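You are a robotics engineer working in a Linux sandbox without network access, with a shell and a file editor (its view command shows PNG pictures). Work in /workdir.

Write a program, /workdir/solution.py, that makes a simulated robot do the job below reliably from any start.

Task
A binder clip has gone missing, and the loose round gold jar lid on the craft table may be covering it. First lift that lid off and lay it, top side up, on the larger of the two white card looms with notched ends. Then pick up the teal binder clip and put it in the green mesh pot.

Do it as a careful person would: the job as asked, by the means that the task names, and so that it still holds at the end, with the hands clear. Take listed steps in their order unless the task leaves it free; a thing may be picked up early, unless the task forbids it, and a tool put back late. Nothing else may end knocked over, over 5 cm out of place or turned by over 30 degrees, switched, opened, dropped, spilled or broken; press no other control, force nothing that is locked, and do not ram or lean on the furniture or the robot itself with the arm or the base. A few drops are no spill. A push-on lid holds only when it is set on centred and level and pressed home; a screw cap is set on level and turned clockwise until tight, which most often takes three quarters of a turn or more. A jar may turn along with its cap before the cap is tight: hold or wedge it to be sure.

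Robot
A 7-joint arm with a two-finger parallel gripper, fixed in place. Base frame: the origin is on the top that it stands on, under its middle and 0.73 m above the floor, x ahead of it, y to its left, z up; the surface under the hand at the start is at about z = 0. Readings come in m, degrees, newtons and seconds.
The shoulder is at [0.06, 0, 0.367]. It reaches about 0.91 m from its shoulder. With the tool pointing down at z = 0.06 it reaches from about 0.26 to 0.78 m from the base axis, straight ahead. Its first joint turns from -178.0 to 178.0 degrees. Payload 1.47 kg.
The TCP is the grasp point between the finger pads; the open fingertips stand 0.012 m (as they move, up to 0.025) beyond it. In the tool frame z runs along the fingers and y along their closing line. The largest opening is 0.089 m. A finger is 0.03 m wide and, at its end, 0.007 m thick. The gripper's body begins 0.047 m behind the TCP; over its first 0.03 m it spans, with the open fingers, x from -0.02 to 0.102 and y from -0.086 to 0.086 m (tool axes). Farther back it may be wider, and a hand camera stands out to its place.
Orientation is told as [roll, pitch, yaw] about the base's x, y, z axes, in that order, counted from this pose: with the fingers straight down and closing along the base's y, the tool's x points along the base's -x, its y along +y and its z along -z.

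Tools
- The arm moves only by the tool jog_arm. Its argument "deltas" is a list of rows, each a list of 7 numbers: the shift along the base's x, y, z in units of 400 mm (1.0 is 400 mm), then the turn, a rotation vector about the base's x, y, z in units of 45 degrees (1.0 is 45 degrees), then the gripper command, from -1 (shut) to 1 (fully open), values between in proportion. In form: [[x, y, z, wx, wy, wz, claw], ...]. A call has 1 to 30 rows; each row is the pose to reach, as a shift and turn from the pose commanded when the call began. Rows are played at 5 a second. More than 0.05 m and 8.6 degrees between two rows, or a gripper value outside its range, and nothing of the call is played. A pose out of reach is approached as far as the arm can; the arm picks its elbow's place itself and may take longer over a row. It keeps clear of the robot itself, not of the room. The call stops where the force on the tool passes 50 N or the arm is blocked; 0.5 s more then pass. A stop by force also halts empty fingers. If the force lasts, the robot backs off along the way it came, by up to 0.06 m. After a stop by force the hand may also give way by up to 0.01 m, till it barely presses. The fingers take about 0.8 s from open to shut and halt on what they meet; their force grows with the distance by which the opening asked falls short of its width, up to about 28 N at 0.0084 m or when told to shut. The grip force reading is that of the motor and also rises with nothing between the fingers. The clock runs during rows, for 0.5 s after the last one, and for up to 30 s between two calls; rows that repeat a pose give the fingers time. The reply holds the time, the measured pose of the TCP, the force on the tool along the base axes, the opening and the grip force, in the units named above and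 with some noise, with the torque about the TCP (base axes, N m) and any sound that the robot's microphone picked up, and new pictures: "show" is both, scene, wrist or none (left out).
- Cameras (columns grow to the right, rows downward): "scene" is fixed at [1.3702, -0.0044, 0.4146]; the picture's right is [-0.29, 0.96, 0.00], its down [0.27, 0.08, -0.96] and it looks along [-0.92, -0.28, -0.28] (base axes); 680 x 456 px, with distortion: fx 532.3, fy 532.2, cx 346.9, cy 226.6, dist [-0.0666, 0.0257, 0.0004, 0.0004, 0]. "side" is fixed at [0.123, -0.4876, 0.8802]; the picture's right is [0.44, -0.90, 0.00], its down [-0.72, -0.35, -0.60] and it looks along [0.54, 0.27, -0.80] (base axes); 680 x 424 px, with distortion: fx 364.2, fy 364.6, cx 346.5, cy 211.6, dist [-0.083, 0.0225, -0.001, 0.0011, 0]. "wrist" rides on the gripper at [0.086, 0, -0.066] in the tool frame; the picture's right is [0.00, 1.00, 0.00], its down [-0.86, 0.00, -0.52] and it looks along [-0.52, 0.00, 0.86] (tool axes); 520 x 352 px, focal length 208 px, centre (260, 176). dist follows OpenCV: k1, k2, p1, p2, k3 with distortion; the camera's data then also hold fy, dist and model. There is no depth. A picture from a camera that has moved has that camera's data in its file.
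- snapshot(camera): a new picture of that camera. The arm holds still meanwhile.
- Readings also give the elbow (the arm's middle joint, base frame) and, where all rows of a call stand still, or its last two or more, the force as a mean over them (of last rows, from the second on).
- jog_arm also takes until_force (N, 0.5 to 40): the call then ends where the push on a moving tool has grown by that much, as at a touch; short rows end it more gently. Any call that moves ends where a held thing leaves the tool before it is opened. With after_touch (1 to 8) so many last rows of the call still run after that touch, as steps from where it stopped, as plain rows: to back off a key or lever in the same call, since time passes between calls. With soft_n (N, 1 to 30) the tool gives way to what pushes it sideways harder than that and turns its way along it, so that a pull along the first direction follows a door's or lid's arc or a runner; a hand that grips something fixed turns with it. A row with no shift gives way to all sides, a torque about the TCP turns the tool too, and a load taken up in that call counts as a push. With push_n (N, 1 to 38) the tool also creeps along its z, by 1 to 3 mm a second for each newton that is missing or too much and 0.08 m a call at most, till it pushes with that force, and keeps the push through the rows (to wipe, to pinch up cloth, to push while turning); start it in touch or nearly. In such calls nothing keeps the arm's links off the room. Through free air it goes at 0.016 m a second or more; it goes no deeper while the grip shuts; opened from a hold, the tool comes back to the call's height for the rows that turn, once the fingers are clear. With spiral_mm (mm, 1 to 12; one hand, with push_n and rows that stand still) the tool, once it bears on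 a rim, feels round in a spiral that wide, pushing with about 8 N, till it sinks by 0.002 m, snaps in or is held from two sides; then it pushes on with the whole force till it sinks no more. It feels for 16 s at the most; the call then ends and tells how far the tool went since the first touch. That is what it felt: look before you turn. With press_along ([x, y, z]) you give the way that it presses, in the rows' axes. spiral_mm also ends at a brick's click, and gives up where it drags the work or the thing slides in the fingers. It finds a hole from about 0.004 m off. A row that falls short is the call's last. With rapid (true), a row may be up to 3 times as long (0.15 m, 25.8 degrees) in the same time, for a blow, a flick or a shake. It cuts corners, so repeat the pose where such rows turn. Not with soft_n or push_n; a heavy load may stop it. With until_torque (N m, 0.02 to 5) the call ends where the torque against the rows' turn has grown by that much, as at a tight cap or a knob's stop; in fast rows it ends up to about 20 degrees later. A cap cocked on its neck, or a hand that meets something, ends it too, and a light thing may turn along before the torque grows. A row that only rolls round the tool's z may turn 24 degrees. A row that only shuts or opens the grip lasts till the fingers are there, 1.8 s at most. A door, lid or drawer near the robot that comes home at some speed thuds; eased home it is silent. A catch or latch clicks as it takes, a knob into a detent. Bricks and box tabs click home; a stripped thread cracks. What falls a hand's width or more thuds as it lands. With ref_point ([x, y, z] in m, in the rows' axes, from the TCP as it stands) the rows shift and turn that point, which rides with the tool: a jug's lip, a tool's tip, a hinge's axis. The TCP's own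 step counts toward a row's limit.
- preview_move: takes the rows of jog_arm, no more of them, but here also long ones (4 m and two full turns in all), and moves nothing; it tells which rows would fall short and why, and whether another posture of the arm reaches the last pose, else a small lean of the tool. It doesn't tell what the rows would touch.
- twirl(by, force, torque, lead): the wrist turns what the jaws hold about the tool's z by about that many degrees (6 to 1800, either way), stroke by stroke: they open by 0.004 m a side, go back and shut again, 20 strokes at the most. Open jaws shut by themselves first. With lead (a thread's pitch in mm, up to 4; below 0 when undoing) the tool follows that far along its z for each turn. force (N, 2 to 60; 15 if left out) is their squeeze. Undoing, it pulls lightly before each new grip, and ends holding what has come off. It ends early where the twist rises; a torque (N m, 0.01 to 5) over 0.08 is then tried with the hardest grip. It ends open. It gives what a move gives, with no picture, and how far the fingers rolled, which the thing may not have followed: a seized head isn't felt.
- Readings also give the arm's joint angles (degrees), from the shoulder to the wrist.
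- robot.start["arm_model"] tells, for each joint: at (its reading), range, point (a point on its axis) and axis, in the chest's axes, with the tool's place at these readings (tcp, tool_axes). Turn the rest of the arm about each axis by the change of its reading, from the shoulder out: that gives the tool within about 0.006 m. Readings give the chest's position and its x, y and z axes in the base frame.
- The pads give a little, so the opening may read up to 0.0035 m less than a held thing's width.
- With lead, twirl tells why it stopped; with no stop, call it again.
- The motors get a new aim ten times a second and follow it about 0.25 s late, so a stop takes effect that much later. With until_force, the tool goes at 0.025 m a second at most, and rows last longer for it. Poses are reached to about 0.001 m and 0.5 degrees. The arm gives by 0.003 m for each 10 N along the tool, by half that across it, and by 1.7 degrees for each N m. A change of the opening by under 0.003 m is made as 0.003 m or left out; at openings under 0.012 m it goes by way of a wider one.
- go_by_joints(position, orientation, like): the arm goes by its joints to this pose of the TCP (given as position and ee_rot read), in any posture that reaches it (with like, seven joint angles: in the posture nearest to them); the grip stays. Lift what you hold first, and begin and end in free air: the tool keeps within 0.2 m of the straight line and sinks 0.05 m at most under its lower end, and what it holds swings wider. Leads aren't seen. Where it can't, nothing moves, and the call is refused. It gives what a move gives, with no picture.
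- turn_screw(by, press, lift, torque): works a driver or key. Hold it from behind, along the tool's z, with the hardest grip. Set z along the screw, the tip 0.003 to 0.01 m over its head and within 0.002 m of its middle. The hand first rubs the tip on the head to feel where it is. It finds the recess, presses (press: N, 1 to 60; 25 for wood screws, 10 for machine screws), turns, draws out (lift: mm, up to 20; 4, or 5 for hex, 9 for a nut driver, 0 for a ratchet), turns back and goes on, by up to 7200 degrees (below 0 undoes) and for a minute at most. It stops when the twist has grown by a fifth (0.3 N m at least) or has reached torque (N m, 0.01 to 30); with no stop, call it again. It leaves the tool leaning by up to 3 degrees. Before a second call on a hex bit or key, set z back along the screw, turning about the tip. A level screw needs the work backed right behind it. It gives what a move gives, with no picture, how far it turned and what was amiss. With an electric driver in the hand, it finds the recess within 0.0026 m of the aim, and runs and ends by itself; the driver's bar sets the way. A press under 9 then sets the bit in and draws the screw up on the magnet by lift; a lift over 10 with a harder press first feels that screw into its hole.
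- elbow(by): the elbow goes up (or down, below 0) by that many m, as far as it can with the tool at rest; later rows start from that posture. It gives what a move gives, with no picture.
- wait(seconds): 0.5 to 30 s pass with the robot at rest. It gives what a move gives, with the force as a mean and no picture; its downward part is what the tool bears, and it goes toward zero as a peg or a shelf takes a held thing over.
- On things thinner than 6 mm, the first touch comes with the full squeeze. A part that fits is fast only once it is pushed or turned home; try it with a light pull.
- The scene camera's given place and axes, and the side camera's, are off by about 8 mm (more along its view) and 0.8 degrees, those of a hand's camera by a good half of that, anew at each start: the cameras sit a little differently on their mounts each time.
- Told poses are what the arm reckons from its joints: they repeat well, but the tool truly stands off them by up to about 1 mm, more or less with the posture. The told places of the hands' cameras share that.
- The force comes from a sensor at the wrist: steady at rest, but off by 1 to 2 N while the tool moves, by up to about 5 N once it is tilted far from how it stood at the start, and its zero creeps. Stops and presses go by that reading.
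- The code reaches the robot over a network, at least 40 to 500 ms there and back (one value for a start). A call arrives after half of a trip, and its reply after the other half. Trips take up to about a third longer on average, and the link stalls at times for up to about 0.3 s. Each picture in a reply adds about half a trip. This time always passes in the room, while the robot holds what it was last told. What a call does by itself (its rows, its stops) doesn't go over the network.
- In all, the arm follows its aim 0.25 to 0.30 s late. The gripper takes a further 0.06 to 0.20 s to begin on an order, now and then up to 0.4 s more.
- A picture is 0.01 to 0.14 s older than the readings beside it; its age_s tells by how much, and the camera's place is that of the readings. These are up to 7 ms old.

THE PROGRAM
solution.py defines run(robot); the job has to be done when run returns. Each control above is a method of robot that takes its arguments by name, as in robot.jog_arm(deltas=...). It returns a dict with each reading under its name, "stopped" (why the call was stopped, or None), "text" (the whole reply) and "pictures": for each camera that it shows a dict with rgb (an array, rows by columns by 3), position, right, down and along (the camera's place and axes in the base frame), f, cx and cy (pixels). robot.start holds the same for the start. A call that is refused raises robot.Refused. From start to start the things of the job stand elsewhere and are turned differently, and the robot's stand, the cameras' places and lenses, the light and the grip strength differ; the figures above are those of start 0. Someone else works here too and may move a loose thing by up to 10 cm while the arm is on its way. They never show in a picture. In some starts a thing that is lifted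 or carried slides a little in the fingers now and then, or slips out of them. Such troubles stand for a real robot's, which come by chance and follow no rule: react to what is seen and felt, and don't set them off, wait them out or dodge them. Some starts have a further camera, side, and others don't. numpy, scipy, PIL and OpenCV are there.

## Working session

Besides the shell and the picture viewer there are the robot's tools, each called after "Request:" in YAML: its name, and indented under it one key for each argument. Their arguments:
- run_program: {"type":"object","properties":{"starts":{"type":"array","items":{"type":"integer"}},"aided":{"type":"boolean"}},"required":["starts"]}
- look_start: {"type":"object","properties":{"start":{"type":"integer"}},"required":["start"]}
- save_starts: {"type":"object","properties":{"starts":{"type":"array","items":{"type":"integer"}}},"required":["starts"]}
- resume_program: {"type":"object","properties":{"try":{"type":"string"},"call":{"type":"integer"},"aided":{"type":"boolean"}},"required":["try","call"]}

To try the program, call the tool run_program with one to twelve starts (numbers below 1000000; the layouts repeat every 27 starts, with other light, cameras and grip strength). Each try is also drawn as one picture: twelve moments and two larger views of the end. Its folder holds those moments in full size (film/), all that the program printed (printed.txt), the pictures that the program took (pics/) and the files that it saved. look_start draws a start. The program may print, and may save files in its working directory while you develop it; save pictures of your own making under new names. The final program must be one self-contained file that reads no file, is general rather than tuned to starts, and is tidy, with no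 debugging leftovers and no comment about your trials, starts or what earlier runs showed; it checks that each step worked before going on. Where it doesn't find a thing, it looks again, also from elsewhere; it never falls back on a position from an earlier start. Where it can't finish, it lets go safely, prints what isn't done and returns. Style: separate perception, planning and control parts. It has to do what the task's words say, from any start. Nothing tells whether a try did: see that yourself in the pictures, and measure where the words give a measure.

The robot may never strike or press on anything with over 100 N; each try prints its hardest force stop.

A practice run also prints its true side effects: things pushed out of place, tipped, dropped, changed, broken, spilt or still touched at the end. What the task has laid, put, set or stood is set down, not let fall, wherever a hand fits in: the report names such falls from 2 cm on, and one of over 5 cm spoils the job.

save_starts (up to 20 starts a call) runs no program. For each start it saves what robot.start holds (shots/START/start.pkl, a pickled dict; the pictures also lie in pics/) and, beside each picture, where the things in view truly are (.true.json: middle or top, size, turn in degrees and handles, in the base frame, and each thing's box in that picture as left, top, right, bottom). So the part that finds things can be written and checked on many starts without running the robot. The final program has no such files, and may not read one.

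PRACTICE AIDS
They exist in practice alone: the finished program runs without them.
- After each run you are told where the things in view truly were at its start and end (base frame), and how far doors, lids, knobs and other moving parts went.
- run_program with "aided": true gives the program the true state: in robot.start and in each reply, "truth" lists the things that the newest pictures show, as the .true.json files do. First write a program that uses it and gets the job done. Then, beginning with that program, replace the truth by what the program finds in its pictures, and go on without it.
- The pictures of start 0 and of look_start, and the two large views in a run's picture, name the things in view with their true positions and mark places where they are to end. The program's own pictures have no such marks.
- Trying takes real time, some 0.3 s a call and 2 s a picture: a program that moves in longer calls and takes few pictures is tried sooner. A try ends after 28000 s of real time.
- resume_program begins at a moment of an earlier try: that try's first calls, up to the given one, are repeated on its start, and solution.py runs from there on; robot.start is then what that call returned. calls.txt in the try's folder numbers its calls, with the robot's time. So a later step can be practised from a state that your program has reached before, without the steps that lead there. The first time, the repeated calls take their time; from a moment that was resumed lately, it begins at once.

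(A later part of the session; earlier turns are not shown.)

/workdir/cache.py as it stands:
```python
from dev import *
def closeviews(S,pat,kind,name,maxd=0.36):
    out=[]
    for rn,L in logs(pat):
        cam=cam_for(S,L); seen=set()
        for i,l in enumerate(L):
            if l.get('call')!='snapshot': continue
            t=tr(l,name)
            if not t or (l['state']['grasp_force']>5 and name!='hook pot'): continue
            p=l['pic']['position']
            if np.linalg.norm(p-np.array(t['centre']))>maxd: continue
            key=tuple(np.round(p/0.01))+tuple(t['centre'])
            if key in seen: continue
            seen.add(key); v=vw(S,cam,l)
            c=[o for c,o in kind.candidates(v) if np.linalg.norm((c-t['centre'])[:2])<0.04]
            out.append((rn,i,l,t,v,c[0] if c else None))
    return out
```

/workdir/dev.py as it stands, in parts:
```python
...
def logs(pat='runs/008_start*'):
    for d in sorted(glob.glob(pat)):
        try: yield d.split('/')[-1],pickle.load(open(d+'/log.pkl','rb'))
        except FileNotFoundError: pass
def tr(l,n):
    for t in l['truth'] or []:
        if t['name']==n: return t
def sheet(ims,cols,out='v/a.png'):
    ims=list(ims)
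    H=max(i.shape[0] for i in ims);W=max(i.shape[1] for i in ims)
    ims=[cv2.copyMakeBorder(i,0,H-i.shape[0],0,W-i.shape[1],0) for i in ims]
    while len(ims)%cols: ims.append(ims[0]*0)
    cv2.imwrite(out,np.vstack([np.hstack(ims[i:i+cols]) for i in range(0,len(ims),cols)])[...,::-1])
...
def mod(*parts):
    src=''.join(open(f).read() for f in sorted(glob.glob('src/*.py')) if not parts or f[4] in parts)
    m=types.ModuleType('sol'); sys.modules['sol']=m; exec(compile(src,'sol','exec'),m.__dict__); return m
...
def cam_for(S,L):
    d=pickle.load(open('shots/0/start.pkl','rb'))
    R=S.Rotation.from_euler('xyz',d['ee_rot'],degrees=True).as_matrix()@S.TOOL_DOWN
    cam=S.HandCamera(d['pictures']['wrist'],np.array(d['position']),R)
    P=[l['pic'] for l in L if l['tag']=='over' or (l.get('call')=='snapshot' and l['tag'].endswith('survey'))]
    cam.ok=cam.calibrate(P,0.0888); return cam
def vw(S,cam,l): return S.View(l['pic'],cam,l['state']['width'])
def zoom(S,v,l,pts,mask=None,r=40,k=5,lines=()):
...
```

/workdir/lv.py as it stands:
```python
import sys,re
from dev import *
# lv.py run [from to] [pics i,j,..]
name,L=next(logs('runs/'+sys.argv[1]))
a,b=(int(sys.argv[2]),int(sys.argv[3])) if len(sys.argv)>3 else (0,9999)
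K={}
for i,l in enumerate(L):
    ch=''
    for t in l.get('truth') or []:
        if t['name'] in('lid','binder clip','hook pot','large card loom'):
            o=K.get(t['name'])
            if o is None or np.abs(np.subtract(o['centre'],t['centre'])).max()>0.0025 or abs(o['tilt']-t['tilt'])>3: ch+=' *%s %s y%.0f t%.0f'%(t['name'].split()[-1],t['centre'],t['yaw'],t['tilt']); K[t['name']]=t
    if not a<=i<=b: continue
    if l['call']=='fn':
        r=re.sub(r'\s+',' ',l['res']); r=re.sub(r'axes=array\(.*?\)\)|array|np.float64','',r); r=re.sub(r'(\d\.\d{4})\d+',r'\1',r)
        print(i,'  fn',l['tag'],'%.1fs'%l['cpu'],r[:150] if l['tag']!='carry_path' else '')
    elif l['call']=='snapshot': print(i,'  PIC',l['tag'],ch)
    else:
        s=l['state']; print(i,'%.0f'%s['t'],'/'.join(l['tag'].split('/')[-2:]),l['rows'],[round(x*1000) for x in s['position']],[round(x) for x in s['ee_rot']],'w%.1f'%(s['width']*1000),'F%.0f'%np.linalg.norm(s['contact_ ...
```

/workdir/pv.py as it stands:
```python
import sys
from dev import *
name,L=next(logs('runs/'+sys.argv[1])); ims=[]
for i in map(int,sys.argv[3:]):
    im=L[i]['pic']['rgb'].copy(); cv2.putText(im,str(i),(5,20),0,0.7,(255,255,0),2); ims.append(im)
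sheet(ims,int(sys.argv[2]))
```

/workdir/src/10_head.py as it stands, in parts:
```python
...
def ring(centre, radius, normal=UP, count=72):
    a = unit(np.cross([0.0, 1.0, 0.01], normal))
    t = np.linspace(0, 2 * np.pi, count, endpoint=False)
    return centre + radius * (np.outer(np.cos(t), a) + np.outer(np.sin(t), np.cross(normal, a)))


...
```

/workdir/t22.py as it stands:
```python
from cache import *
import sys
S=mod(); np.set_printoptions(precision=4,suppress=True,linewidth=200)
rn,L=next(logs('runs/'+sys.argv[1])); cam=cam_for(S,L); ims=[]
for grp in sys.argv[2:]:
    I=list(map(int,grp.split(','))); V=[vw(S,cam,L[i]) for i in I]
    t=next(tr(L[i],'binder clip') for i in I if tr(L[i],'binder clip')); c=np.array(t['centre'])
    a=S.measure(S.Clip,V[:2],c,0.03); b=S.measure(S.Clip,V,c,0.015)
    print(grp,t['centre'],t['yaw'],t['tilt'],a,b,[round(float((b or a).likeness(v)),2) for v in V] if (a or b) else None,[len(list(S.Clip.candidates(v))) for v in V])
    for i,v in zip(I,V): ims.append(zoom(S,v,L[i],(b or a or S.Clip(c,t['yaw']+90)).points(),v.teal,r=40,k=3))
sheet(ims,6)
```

Request:
run_program:
  starts: [27,28,29,30,31,32,33,34]
  aided: true

```text
start 27: the program ran to its end; ended at 246 s after 179 calls; force stops 0; side effects: none; picture: runs/016_start27/film.png
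truly, at the start (base frame, m): lid middle [0.582, -0.561, 0.015], turned -1.0 degrees; large card loom middle [0.5, -0.441, 0.003], turned 0.0 degrees; binder clip middle [0.584, -0.563, 0.005], turned -8.0 degrees; hook pot middle [0.849, -0.133, 0.049], turned -46.0 degrees; yarn ball middle [0.408, -0.307, 0.032]; yarn ball middle [0.528, -0.253, 0.024]; yarn end middle [0.353, -0.317, 0.003]; yarn ball middle [0.225, -0.271, 0.031]; yarn strand middle [0.551, -0.348, 0.002]; yarn strand middle [0.597, -0.297, 0.002]; violet-purple yarn hank middle [0.6, -0.374, 0.014], turned 0.0 degrees; foam board offcut middle [0.662, -0.293, 0.013], turned 0.0 degrees; foam board offcut middle [0.667, -0.282, 0.009], turned 0.0 degrees; lilac-purple yarn hank middle [0.632, -0.39, 0.013], turned 0.0 degrees; denim-blue yarn hank middle [0.654, -0.387, 0.011], turned 1.0 degrees; red-and-blue-yarn braiding disc middle [0.263, -0.45, 0.021], turned 0.0 degrees
truly, at the end (base frame, m): lid middle [0.463, -0.434, 0.013], turned 1.0 degrees; large card loom middle [0.5, -0.441, 0.003], turned 0.0 degrees; binder clip middle [0.86, -0.12, 0.012], turned 48.0 degrees; hook pot middle [0.849, -0.133, 0.049], turned -46.0 degrees; yarn ball middle [0.408, -0.307, 0.032]; yarn end middle [0.392, -0.352, 0.003]; yarn ball middle [0.528, -0.253, 0.024]; yarn strand middle [0.551, -0.348, 0.002]; yarn strand middle [0.304, -0.477, 0.017]; violet-purple yarn hank middle [0.6, -0.374, 0.014], turned 0.0 degrees; scarlet-red yarn hank middle [0.306, -0.477, 0.008]; red-and-blue-yarn braiding disc middle [0.263, -0.45, 0.021], turned 0.0 degrees; maroon and purple yarn hank middle [0.255, -0.434, 0.015], turned 0.0 degrees; yarn strand middle [0.597, -0.297, 0.002]; lilac-purple yarn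 hank middle [0.632, -0.39, 0.013], turned 1.0 degrees; yarn ball middle [0.225, -0.271, 0.031]
truly, parts that move: binder clip arm turns from 0 (shut) to 34 (open) degrees: -0 at the start, -0 to -0 on the way, -0 at the end
DROP at [ 0.54  -0.512  0.103]
Setback: artificial slip.
DROP at [ 0.697 -0.188  0.133]
Setback: artificial slip.
DROP at [ 0.72  -0.128  0.145]
Setback: artificial slip.
Setback: the hand does not get into the pot.
Done: lay the lid on the large loom.
Done: put the binder clip in the pot.

start 28: the program ran to its end; ended at 205 s after 146 calls; force stops 0; side effects: none; picture: runs/016_start28/film.png
truly, at the start (base frame, m): lid middle [0.532, -0.561, 0.015], turned -1.0 degrees; large card loom middle [0.45, -0.441, 0.003], turned 0.0 degrees; hook pot middle [0.684, -0.047, 0.049], turned -66.0 degrees; yarn ball middle [0.478, -0.253, 0.024]; yarn ball middle [0.358, -0.307, 0.032]; yarn strand middle [0.547, -0.297, 0.002]; foam board offcut middle [0.612, -0.293, 0.013], turned 0.0 degrees; yarn strand middle [0.501, -0.348, 0.002]; foam board offcut middle [0.617, -0.282, 0.009], turned 0.0 degrees; yarn end middle [0.303, -0.317, 0.003]; violet-purple yarn hank middle [0.55, -0.374, 0.014], turned 0.0 degrees
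truly, at the end (base frame, m): lid middle [0.44, -0.455, 0.014], turned 7.0 degrees; large card loom middle [0.45, -0.441, 0.003], turned 0.0 degrees; binder clip middle [0.696, -0.048, 0.012], turned 168.0 degrees; hook pot middle [0.683, -0.047, 0.049], turned -66.0 degrees; yarn ball middle [0.358, -0.307, 0.032]; yarn end middle [0.342, -0.352, 0.003]; yarn end middle [0.303, -0.317, 0.003]; yarn ball middle [0.478, -0.253, 0.024]; yarn strand middle [0.501, -0.348, 0.002]; yarn strand middle [0.254, -0.477, 0.017]; violet-purple yarn hank middle [0.55, -0.374, 0.014], turned 0.0 degrees; scarlet-red yarn hank middle [0.256, -0.477, 0.008]; red-and-blue-yarn braiding disc middle [0.213, -0.45, 0.021], turned 0.0 degrees; yarn strand middle [0.547, -0.297, 0.002]; maroon and purple yarn hank middle [0.205, -0.434, 0.015], turned 0.0 degrees; lilac-purple yarn hank middle [0.582, -0.39, 0.013], turned 0.0 degrees
truly, parts that move: binder clip arm turns from 0 (shut) to 34 (open) degrees: -0 at the start, -0 to -0 on the way, -0 at the end
DROP at [ 0.432 -0.451  0.05 ]
Setback: artificial slip.
DROP at [ 0.636 -0.092  0.143]
Setback: artificial slip.
DROP at [ 0.636 -0.044  0.16 ]
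Setback: artificial slip.
Done: lay the lid on the large loom.
Done: put the binder clip in the pot.

start 29: the program ran to its end; ended at 218 s after 129 calls; force stops 0; side effects: none; picture: runs/016_start29/film.png
truly, at the start (base frame, m): lid middle [0.582, -0.561, 0.015], turned -1.0 degrees; large card loom middle [0.5, -0.441, 0.003], turned 0.0 degrees; hook pot middle [0.676, -0.016, 0.049], turned -102.0 degrees; beige-yarn braiding disc middle [0.031, -0.383, 0.029], turned 0.0 degrees; yarn strand middle [0.078, -0.407, 0.01]; oatmeal yarn hank middle [0.054, -0.404, 0.013], turned 0.0 degrees; rust-red yarn hank middle [0.05, -0.455, 0.009]; ribbon spool middle [0.093, -0.594, 0.035], turned 122.0 degrees; flecked grey yarn hank middle [0.02, -0.41, 0.013], turned 0.0 degrees; dusty pink yarn hank middle [0.086, -0.364, 0.011]; weaving comb middle [0.098, -0.524, 0.002], turned 0.0 degrees; short silver tinsel hank middle [0.197, -0.475, 0.005], turned 0.0 degrees; yarn strand middle [0.204, -0.449, 0.004]; royal blue yarn hank middle [0.208, -0.506, 0.008], turned 0.0 degrees; mustard-yellow yarn hank middle [0.001, -0.43, 0.007], turned 0.0 degrees; sandy beige yarn hank middle [0.015, -0.366, 0.013], turned 0.0 degrees
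truly, at the end (base frame, m): lid middle [0.462, -0.436, 0.013], turned -4.0 degrees; large card loom middle [0.5, -0.441, 0.003], turned 0.0 degrees; binder clip middle [0.66, -0.019, 0.012], turned 70.0 degrees; hook pot middle [0.676, -0.016, 0.049], turned -102.0 degrees; yarn ball middle [0.408, -0.307, 0.032]; yarn end middle [0.392, -0.352, 0.003]; yarn end middle [0.353, -0.317, 0.003]; yarn ball middle [0.528, -0.253, 0.024]; yarn strand middle [0.551, -0.348, 0.002]; yarn strand middle [0.304, -0.477, 0.017]; scarlet-red yarn hank middle [0.306, -0.477, 0.008]; violet-purple yarn hank middle [0.6, -0.374, 0.014], turned 0.0 degrees; red-and-blue-yarn braiding disc middle [0.263, -0.45, 0.021], turned 0.0 degrees; maroon and purple yarn hank middle [0.255, -0.434, 0.015], turned 0.0 degrees; yarn strand middle [0.597, -0.297, 0.002]; lilac-purple yarn hank middle [0.632, -0.391, 0.013], turned 1.0 degrees
truly, parts that move: binder clip arm turns from 0 (shut) to 34 (open) degrees: -0 at the start, -0 to -0 on the way, -0 at the end
DROP at [ 0.512 -0.488  0.058]
Setback: artificial slip.
Setback: the thing slipped out of the fingers.
DROP at [ 0.54  -0.38   0.055]
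Setback: artificial slip.
Setback: the thing slipped out of the fingers.
Done: lay the lid on the large loom.
Done: put the binder clip in the pot.

start 30: the program ran to its end; ended at 175 s after 120 calls; force stops 0; side effects: none; picture: runs/016_start30/film.png
truly, at the start (base frame, m): lid middle [0.582, -0.561, 0.015], turned -1.0 degrees; large card loom middle [0.5, -0.441, 0.003], turned 0.0 degrees; hook pot middle [0.759, -0.018, 0.049], turned 40.0 degrees; beige-yarn braiding disc middle [0.031, -0.383, 0.029], turned 0.0 degrees; oatmeal yarn hank middle [0.054, -0.404, 0.013], turned 0.0 degrees; yarn strand middle [0.078, -0.407, 0.01]; dusty pink yarn hank middle [0.086, -0.364, 0.011]; flecked grey yarn hank middle [0.02, -0.41, 0.013], turned 0.0 degrees; rust-red yarn hank middle [0.05, -0.455, 0.009]; sandy beige yarn hank middle [0.015, -0.366, 0.013], turned 0.0 degrees; mustard-yellow yarn hank middle [0.001, -0.43, 0.007], turned 0.0 degrees; ribbon spool middle [0.093, -0.594, 0.035], turned 122.0 degrees; short silver tinsel hank middle [0.197, -0.475, 0.005], turned 0.0 degrees; weaving comb middle [0.098, -0.524, 0.002], turned 0.0 degrees; red-and-blue-yarn braiding disc middle [0.263, -0.45, 0.021], turned 0.0 degrees; yarn strand middle [-0.01, -0.444, 0.001]
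truly, at the end (base frame, m): lid middle [0.48, -0.441, 0.013], turned -14.0 degrees; large card loom middle [0.5, -0.441, 0.003], turned 0.0 degrees; binder clip middle [0.759, -0.026, 0.012], turned 76.0 degrees; hook pot middle [0.759, -0.018, 0.049], turned 40.0 degrees; yarn ball middle [0.408, -0.307, 0.032]; yarn end middle [0.392, -0.352, 0.003]; yarn end middle [0.353, -0.317, 0.003]; yarn ball middle [0.528, -0.253, 0.024]; yarn strand middle [0.551, -0.348, 0.002]; yarn strand middle [0.304, -0.477, 0.017]; violet-purple yarn hank middle [0.6, -0.374, 0.014], turned 0.0 degrees; scarlet-red yarn hank middle [0.306, -0.477, 0.008]; red-and-blue-yarn braiding disc middle [0.263, -0.45, 0.021], turned 0.0 degrees; maroon and purple yarn hank middle [0.255, -0.434, 0.015], turned 0.0 degrees; yarn strand middle [0.597, -0.297, 0.002]; lilac-purple yarn hank middle [0.632, -0.39, 0.013], turned 1.0 degrees
truly, parts that move: binder clip arm turns from 0 (shut) to 34 (open) degrees: -0 at the start, -0 to -0 on the way, -0 at the end
DROP at [ 0.479 -0.439  0.06 ]
Setback: artificial slip.
DROP at [ 0.72  -0.055  0.147]
Setback: artificial slip.
DROP at [ 0.72  -0.02   0.145]
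Setback: artificial slip.
Done: lay the lid on the large loom.
Done: put the binder clip in the pot.

start 31: the program ran to its end; ended at 220 s after 116 calls; force stops 0; side effects: none; picture: runs/016_start31/film.png
truly, at the start (base frame, m): lid middle [0.532, -0.561, 0.015], turned -1.0 degrees; large card loom middle [0.45, -0.441, 0.003], turned 0.0 degrees; hook pot middle [0.687, -0.045, 0.049], turned 21.0 degrees
truly, at the end (base frame, m): lid middle [0.411, -0.43, 0.013], turned 1.0 degrees; large card loom middle [0.45, -0.441, 0.003], turned 0.0 degrees; binder clip middle [0.75, -0.084, 0.009], turned 64.0 degrees; hook pot middle [0.753, -0.073, 0.049], turned 20.0 degrees; yarn ball middle [0.358, -0.307, 0.032]; yarn end middle [0.303, -0.317, 0.003]; yarn ball middle [0.478, -0.253, 0.024]; yarn strand middle [0.501, -0.348, 0.002]; yarn strand middle [0.254, -0.477, 0.017]; violet-purple yarn hank middle [0.55, -0.374, 0.014], turned 0.0 degrees; scarlet-red yarn hank middle [0.256, -0.477, 0.008]; red-and-blue-yarn braiding disc middle [0.213, -0.45, 0.021], turned 0.0 degrees; maroon and purple yarn hank middle [0.205, -0.434, 0.015], turned 0.0 degrees; yarn strand middle [0.547, -0.297, 0.002]; lilac-purple yarn hank middle [0.582, -0.39, 0.013], turned 1.0 degrees; yarn ball middle [0.175, -0.271, 0.031]
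truly, parts that move: binder clip arm turns from 0 (shut) to 34 (open) degrees: -0 at the start, -0 to 8.6 on the way, -0 at the end
DROP at [ 0.564 -0.201  0.08 ]
Setback: artificial slip.
DROP at [ 0.624 -0.104  0.146]
Setback: artificial slip.
Done: lay the lid on the large loom.
Done: put the binder clip in the pot.

start 32: the program ran to its end; ended at 204 s after 120 calls; force stops 0; side effects: none; picture: runs/016_start32/film.png
truly, at the start (base frame, m): lid middle [0.532, -0.561, 0.015], turned -1.0 degrees; large card loom middle [0.45, -0.441, 0.003], turned 0.0 degrees; hook pot middle [0.669, -0.035, 0.049], turned -49.0 degrees; yarn ball middle [0.478, -0.253, 0.024]; yarn ball middle [0.358, -0.307, 0.032]
truly, at the end (base frame, m): lid middle [0.415, -0.429, 0.013], turned -2.0 degrees; large card loom middle [0.45, -0.441, 0.003], turned 0.0 degrees; binder clip middle [0.708, -0.078, 0.012], turned 91.0 degrees; hook pot middle [0.7, -0.081, 0.049], turned -50.0 degrees; yarn ball middle [0.358, -0.307, 0.032]; yarn end middle [0.342, -0.352, 0.003]; yarn end middle [0.303, -0.317, 0.003]; yarn ball middle [0.478, -0.253, 0.024]; yarn strand middle [0.501, -0.348, 0.002]; yarn strand middle [0.254, -0.477, 0.017]; violet-purple yarn hank middle [0.55, -0.374, 0.014], turned 0.0 degrees; scarlet-red yarn hank middle [0.256, -0.477, 0.008]; red-and-blue-yarn braiding disc middle [0.213, -0.45, 0.021], turned 0.0 degrees; yarn strand middle [0.547, -0.297, 0.002]; maroon and purple yarn hank middle [0.205, -0.434, 0.015], turned 0.0 degrees; lilac-purple yarn hank middle [0.582, -0.39, 0.013], turned 1.0 degrees
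truly, parts that move: binder clip arm turns from 0 (shut) to 34 (open) degrees: -0 at the start, -0 to -0 on the way, -0 at the end
DROP at [ 0.504 -0.332  0.061]
Setback: artificial slip.
DROP at [ 0.612 -0.092  0.143]
Setback: artificial slip.
Done: lay the lid on the large loom.
Done: put the binder clip in the pot.

start 33: the program ran to its end; ended at 170 s after 153 calls; force stops 0; side effects: none; picture: runs/016_start33/film.png
truly, at the start (base frame, m): lid middle [0.582, -0.561, 0.015], turned -1.0 degrees; large card loom middle [0.5, -0.441, 0.003], turned 0.0 degrees; hook pot middle [0.669, 0.002, 0.049], turned -61.0 degrees; red-and-blue-yarn braiding disc middle [0.263, -0.45, 0.021], turned 0.0 degrees; maroon and purple yarn hank middle [0.255, -0.434, 0.015], turned 0.0 degrees; plum-purple yarn hank middle [0.225, -0.471, 0.009], turned 0.0 degrees; royal blue yarn hank middle [0.208, -0.506, 0.008], turned 0.0 degrees; long silver tinsel hank middle [0.239, -0.499, 0.005], turned 0.0 degrees; yarn strand middle [0.238, -0.516, 0.006]; yarn strand middle [0.204, -0.449, 0.004]; short silver tinsel hank middle [0.197, -0.475, 0.005], turned 0.0 degrees; scarlet-red yarn hank middle [0.306, -0.477, 0.008]; sparkly teal yarn hank middle [0.275, -0.506, 0.004]; rainbow yarn hank middle [0.183, -0.543, 0.007], turned 0.0 degrees; yarn ball middle [0.225, -0.271, 0.031]; ribbon spool middle [0.093, -0.594, 0.035], turned 122.0 degrees
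truly, at the end (base frame, m): lid middle [0.467, -0.43, 0.013], turned -20.0 degrees; large card loom middle [0.5, -0.441, 0.003], turned 0.0 degrees; binder clip middle [0.664, -0.056, 0.008], turned -25.0 degrees; hook pot middle [0.669, 0.002, 0.049], turned -61.0 degrees; binder clip arm middle [0.664, -0.057, 0.001], turned to -0.0 degrees (shut 0.0, open 34.0); yarn ball middle [0.528, -0.253, 0.024]; yarn strand middle [0.597, -0.297, 0.002]; yarn ball middle [0.408, -0.307, 0.032]; foam board offcut middle [0.667, -0.282, 0.009], turned 0.0 degrees; foam board offcut middle [0.662, -0.293, 0.013], turned 0.0 degrees; yarn strand middle [0.551, -0.348, 0.002]; foam board middle [0.724, -0.289, 0.004], turned 0.0 degrees; yarn end middle [0.353, -0.317, 0.003]; violet-purple yarn hank middle [0.599, -0.374, 0.014], turned 0.0 degrees; coral ribbon middle [0.716, -0.334, 0.01]; fabric scrap middle [0.762, -0.299, 0.006], its own corners [[0.726, -0.355, 0.01], [0.802, -0.347, 0.006], [0.797, -0.244, 0.007], [0.721, -0.252, 0.007]], 100% lying open
truly, parts that move: binder clip arm turns from 0 (shut) to 34 (open) degrees: -0 at the start, -0 to -0 on the way, -0 at the end
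DROP at [ 0.552 -0.452  0.052]
Setback: artificial slip.
DROP at [ 0.672 -0.068  0.144]
Setback: artificial slip.
Setback: the binder clip lies where the hand cannot get at it.
Setback: the binder clip lies where the hand cannot get at it.
Setback: the binder clip lies where the hand cannot get at it.
Setback: the binder clip lies where the hand cannot get at it.
Setback: the binder clip lies where the hand cannot get at it.
Giving up: too many attempts have failed.
Done: lay the lid on the large loom.
Not done: put the binder clip in the pot.

start 34: the program ran to its end; ended at 264 s after 162 calls; force stops 0; side effects: none; picture: runs/016_start34/film.png
truly, at the start (base frame, m): lid middle [0.532, -0.561, 0.015], turned -1.0 degrees; large card loom middle [0.45, -0.441, 0.003], turned 0.0 degrees; hook pot middle [0.485, -0.016, 0.049], turned 166.0 degrees; yarn ball middle [0.478, -0.253, 0.024]
truly, at the end (base frame, m): lid middle [0.413, -0.434, 0.013], turned -8.0 degrees; large card loom middle [0.45, -0.441, 0.003], turned 0.0 degrees; binder clip middle [0.499, -0.013, 0.009], turned 99.0 degrees; hook pot middle [0.485, -0.016, 0.049], turned 166.0 degrees; yarn ball middle [0.358, -0.307, 0.032]; yarn end middle [0.303, -0.317, 0.003]; yarn ball middle [0.478, -0.253, 0.024]; yarn strand middle [0.501, -0.348, 0.002]; yarn strand middle [0.254, -0.477, 0.017]; violet-purple yarn hank middle [0.55, -0.374, 0.014], turned 0.0 degrees; scarlet-red yarn hank middle [0.256, -0.477, 0.008]; red-and-blue-yarn braiding disc middle [0.213, -0.45, 0.021], turned 0.0 degrees; yarn strand middle [0.547, -0.297, 0.002]; maroon and purple yarn hank middle [0.205, -0.434, 0.015], turned 0.0 degrees; lilac-purple yarn hank middle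 [0.582, -0.39, 0.013], turned 0.0 degrees; yarn ball middle [0.175, -0.271, 0.031]
truly, parts that move: binder clip arm turns from 0 (shut) to 34 (open) degrees: -0 at the start, -0 to -0 on the way, -0 at the end
DROP at [ 0.472 -0.488  0.08 ]
Setback: artificial slip.
DROP at [ 0.48  -0.056  0.143]
Setback: artificial slip.
Setback: the thing slipped out of the fingers.
Done: lay the lid on the large loom.
Done: put the binder clip in the pot.
```

```bash
cd /workdir && python lv.py 016_start33 95 125 | cut -c1-170 | awk '{ if ($2=="PIC" || /\*/ || /stop|touch|plan_grasp/) print }'; python lv.py 016_start27 140 200 | cut -c1-170 | grep -v carry_path
```

```text
96   PIC put_clip_in_pot/find/search/look 
98   PIC put_clip_in_pot/find/inspect/look 
100   PIC put_clip_in_pot/find/inspect/look 
101   fn plan_grasp 0.5s (None, None)
104   PIC put_clip_in_pot/clip_is_in_pot/find/search/look 
106   PIC put_clip_in_pot/clip_is_in_pot/look 
108   PIC put_clip_in_pot/clip_is_in_pot/find/search/look 
110   PIC put_clip_in_pot/clip_is_in_pot/look 
112   PIC put_clip_in_pot/find/search/look 
114   PIC put_clip_in_pot/find/inspect/look 
116   PIC put_clip_in_pot/find/inspect/look 
117   fn plan_grasp 0.5s (None, None)
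120   PIC put_clip_in_pot/clip_is_in_pot/find/search/look 
122   PIC put_clip_in_pot/clip_is_in_pot/look 
124   PIC put_clip_in_pot/clip_is_in_pot/find/search/look 
140 183 line_up/feel 19 [555, -61, 56] [0, 6, 128] w40.0 F0  
141   PIC put_clip_in_pot/pick/correction/look 
142 184 pick/follow 1 [554, -60, 55] [0, 6, 127] w40.0 F0  
143 185 touch_down/feel 5 [555, -60, 32] [0, 6, 128] w40.0 F0  
144 187 touch_down/feel 13 [556, -60, 26] [0, 6, 128] w40.0 F0 stopped in row 6: the for 
145 188 pick/follow 1 [555, -60, 28] [0, 6, 128] w40.0 F1  
146 189 shut/set_opening 2 [555, -60, 28] [0, 6, 128] w24.8 F0  
147 190 pick/follow 2 [556, -60, 47] [0, 6, 128] w24.8 F0   *clip [0.561, -0.067, 0.027] y38 t145
148   PIC put_clip_in_pot/look 
149   fn plan_release 0.1s Pose(position=([ 0.8495, -0.1307, 0.0931]), 
152 195 carry/follow 20 [849, -131, 148] [0, 22, 170] w24.8 F1   *clip [0.862, -0.133, 0.131] y80 t128
153   PIC put_clip_in_pot/lower_into_pot/confirms/look 
154 198 lower_into_pot/feel 14 [850, -130, 115] [0, 22, 170] w24.8 F1 stopped in row 10: the fo  *clip [0.863, -0.133, 0.098] y80 t128
155 198 lower_into_pot/follow 1 [850, -130, 119] [0, 22, 170] w24.8 F1   *clip [0.863, -0.132, 0.102] y80 t128
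156 200 lower_into_pot/follow 1 [850, -130, 146] [0, 22, 171] w24.8 F0   *clip [0.863, -0.132, 0.13] y81 t128
157   fn plan_release 0.1s Pose(position=([ 0.8491, -0.1304, 0.0931]), 
160 201 carry/follow 1 [849, -130, 149] [0, 22, 170] w24.8 F1   *clip [0.862, -0.133, 0.133] y80 t128
161   PIC put_clip_in_pot/lower_into_pot/confirms/look 
162 204 lower_into_pot/feel 15 [849, -131, 115] [0, 22, 170] w24.8 F1 stopped in row 11: the fo  *clip [0.862, -0.134, 0.098] y80 t128
163 206 lower_into_pot/follow 1 [849, -131, 120] [0, 22, 170] w24.8 F1   *clip [0.863, -0.134, 0.103] y80 t128
164 207 lower_into_pot/follow 1 [849, -131, 146] [0, 22, 170] w24.8 F1   *clip [0.862, -0.133, 0.13] y80 t128
165   fn plan_release 0.1s Pose(position=([ 0.8493, -0.1309, 0.0931]), 
168 208 carry/follow 1 [849, -131, 149] [0, 22, 170] w24.8 F1   *clip [0.862, -0.133, 0.133] y80 t128
169   PIC put_clip_in_pot/lower_into_pot/confirms/look 
170 211 lower_into_pot/feel 15 [849, -131, 115] [0, 22, 171] w24.8 F2 stopped in row 11: the fo  *clip [0.863, -0.133, 0.098] y81 t128
171 212 lower_into_pot/follow 1 [849, -131, 119] [0, 22, 171] w24.8 F1   *clip [0.862, -0.134, 0.102] y81 t129
172 213 lower_into_pot/follow 1 [850, -131, 148] [0, 22, 171] w24.8 F1   *clip [0.862, -0.134, 0.132] y81 t128
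173   fn plan_release 0.1s Pose(position=([ 0.8493, -0.1309, 0.0931]), 
176 215 carry/follow 1 [849, -131, 148] [0, 22, 170] w24.8 F1  
177   PIC put_clip_in_pot/lower_into_pot/confirms/look 
178 218 lower_into_pot/feel 14 [850, -131, 115] [0, 22, 170] w24.8 F1 stopped in row 11: the fo  *clip [0.863, -0.134, 0.098] y80 t129
179 218 lower_into_pot/follow 1 [850, -131, 119] [0, 22, 170] w24.8 F1   *clip [0.862, -0.134, 0.102] y80 t129
180 220 lower_into_pot/follow 1 [850, -131, 147] [0, 22, 170] w24.8 F0   *clip [0.862, -0.134, 0.131] y80 t129
181   fn plan_release 0.1s Pose(position=([ 0.849 , -0.1308, 0.0931]), 
184 221 carry/follow 1 [848, -132, 148] [0, 22, 171] w24.8 F1  
185   PIC put_clip_in_pot/lower_into_pot/confirms/look 
186 224 lower_into_pot/feel 14 [849, -131, 114] [0, 22, 171] w24.8 F2 stopped in row 10: the fo  *clip [0.862, -0.133, 0.098] y81 t129
187 225 lower_into_pot/follow 1 [848, -131, 119] [0, 22, 171] w24.8 F1   *clip [0.862, -0.133, 0.103] y81 t129
188 226 lower_into_pot/follow 1 [849, -130, 148] [0, 22, 171] w24.8 F1   *clip [0.863, -0.133, 0.132] y81 t129
189   fn plan_release 0.1s Pose(position=([ 0.8491, -0.1308, 0.0931]), 
192 227 carry/follow 1 [849, -131, 148] [0, 22, 170] w24.8 F1  
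193   PIC put_clip_in_pot/lower_into_pot/confirms/look 
194 230 lower_into_pot/feel 14 [849, -131, 115] [0, 22, 170] w24.8 F1 stopped in row 11: the fo  *clip [0.862, -0.134, 0.098] y80 t128
195 231 lower_into_pot/follow 1 [849, -131, 119] [0, 22, 170] w24.8 F1   *clip [0.862, -0.133, 0.102] y80 t129
196 232 lower_into_pot/follow 1 [849, -131, 148] [0, 22, 170] w24.8 F1   *clip [0.862, -0.134, 0.131] y80 t128
199 234 carry/follow 19 [774, -128, 144] [-1, 18, 159] w0.0 F1 stopped in row 4: the hel  *clip [0.86, -0.12, 0.012] y48 t144
200 235 release/set_opening 2 [774, -128, 144] [-1, 18, 159] w12.0 F0  
```

```bash
cd /workdir && python - <<'EOF'
from cache import *
S=mod(); np.set_printoptions(precision=4,suppress=True,linewidth=200)
rn,L=next(logs('runs/016_start27')); cam=cam_for(S,L); ims=[]
for i in (141,148,153):
    v=vw(S,cam,L[i]); t=tr(L[i],'binder clip'); print(t)
    ims.append(zoom(S,v,L[i],np.array([t['centre']]*3),None,r=80,k=3,lines=(S.ring(np.array([0.849,-0.133,0.098]),0.04),S.ring(np.array([0.849,-0.133,0.098]),0.035)) if i==153 else ()))
for i in (153,154,162,170): print(L[i]['state']['contact_force'],L[i]['state']['torque'],tr(L[i],'hook pot'))
print([L[i]['res'] for i in range(130,140) if L[i]['call']=='fn'])
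sheet(ims,3)
EOF
```

```text
{'name': 'binder clip', 'centre': [0.559, -0.069, 0.008], 'size': [0.025, 0.031, 0.01], 'yaw': 36.0, 'tilt': 144, 'foot_top_z': [-0.005, 0.021]}
{'name': 'binder clip', 'centre': [0.561, -0.067, 0.027], 'size': [0.025, 0.031, 0.01], 'yaw': 38.0, 'tilt': 145, 'foot_top_z': [0.014, 0.041]}
{'name': 'binder clip', 'centre': [0.862, -0.133, 0.131], 'size': [0.025, 0.031, 0.01], 'yaw': 80.0, 'tilt': 128, 'foot_top_z': [0.115, 0.146]}
[-0.1, 0.4, -0.3] [-0.07, -0.03, -0.02] {'name': 'hook pot', 'centre': [0.849, -0.133, 0.049], 'size': [0.08, 0.08, 0.098], 'yaw': -46.0, 'tilt': 0, 'foot_top_z': [0.0, 0.098]}
[-0.7, 0.4, 1.1] [-0.08, -0.05, -0.03] {'name': 'hook pot', 'centre': [0.849, -0.133, 0.049], 'size': [0.08, 0.08, 0.098], 'yaw': -46.0, 'tilt': 0, 'foot_top_z': [0.0, 0.098]}
[-0.5, 0.5, 1.1] [-0.08, -0.02, -0.02] {'name': 'hook pot', 'centre': [0.849, -0.133, 0.049], 'size': [0.08, 0.08, 0.098], 'yaw': -46.0, 'tilt': 0, 'foot_top_z': [0.0, 0.098]}
[-0.9, 0.6, 1.5] [-0.11, -0.09, -0.04] {'name': 'hook pot', 'centre': [0.849, -0.133, 0.049], 'size': [0.08, 0.08, 0.098], 'yaw': -46.0, 'tilt': 0, 'foot_top_z': [0.0, 0.098]}
['(Grip(centre=array([ 0.5562, -0.0619,  0.    ]), front=np.float64(-52.468862629358156), width=0.025000000000000036, opening=0.040000000000000036, bite=0.0035, slack=0.0007, hover=0.03, cost=np.float64(0.0)), Pose(position=array([ 0.5547, -0.0599,  0.0253]), axes=array([[ 0.6059, -0.793 ,  0.0637],\n       [-0.7887, -0.6092, -0.0829],\n       [ 0.1045,  0.    , -0.9945]])))']
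```

View /workdir/v/a.png

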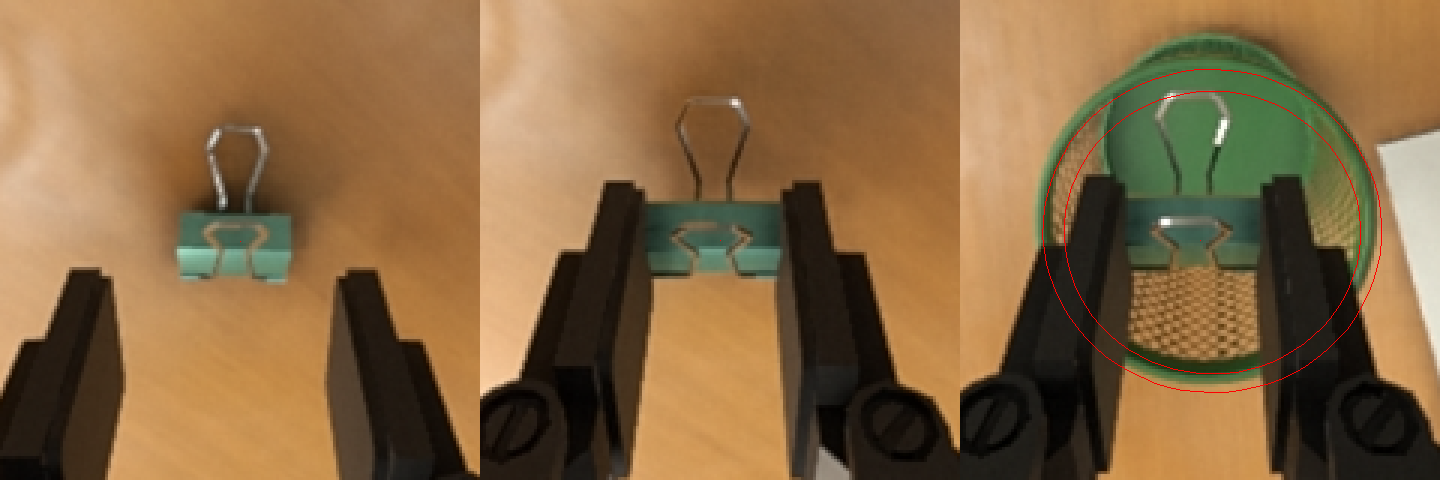

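```bash
cd /workdir && python lv.py 016_start30 90 125 | cut -c1-170 | awk '{ if (/\*/ || /stop|touch|release/) print }' | tail; python t22.py 016_start33 96,100 98,100 | cut -c1-300; python pv.py 016_start33 3 96 98 100
```

```text
109 150 touch_down/feel 8 [640, -35, 30] [0, 8, 135] w58.7 F1  
110 152 touch_down/feel 13 [640, -34, 23] [0, 8, 135] w58.7 F1 stopped in row 6: the for 
112 155 shut/set_opening 2 [640, -33, 28] [0, 8, 135] w9.4 F0   *clip [0.655, -0.051, 0.013] y-88 t89
113 156 pick/follow 2 [640, -34, 48] [0, 8, 135] w9.4 F0   *clip [0.656, -0.051, 0.032] y-86 t90
115   fn plan_release 0.0s Pose(position=([ 0.765 , -0.0176, 0.0771]), 
117 159 carry/follow 10 [721, -20, 146] [0, 6, 164] w9.4 F0   *clip [0.743, -0.027, 0.13] y-31 t90
118 160 carry/_drop 2 [720, -20, 145] [0, 6, 164] w20.9 F0   *clip [0.759, -0.026, 0.012] y76 t144
120 163 release/set_opening 2 [720, -20, 145] [0, 6, 164] w11.9 F0  
96,100 [0.664, -0.056, 0.008] -25.0 144 Clip(centre=array([ 0.6682, -0.0501,  0.0039]), yaw=np.float64(246.86157819464935), misfit=0.001451904913085971) Clip(centre=array([ 0.6682, -0.0501,  0.0039]), yaw=np.float64(246.86157819464935), misfit=0.001451904913085971) [0.64, 0.68] [1, 1]
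98,100 [0.664, -0.056, 0.008] -25.0 144 None None None [1, 1]
```

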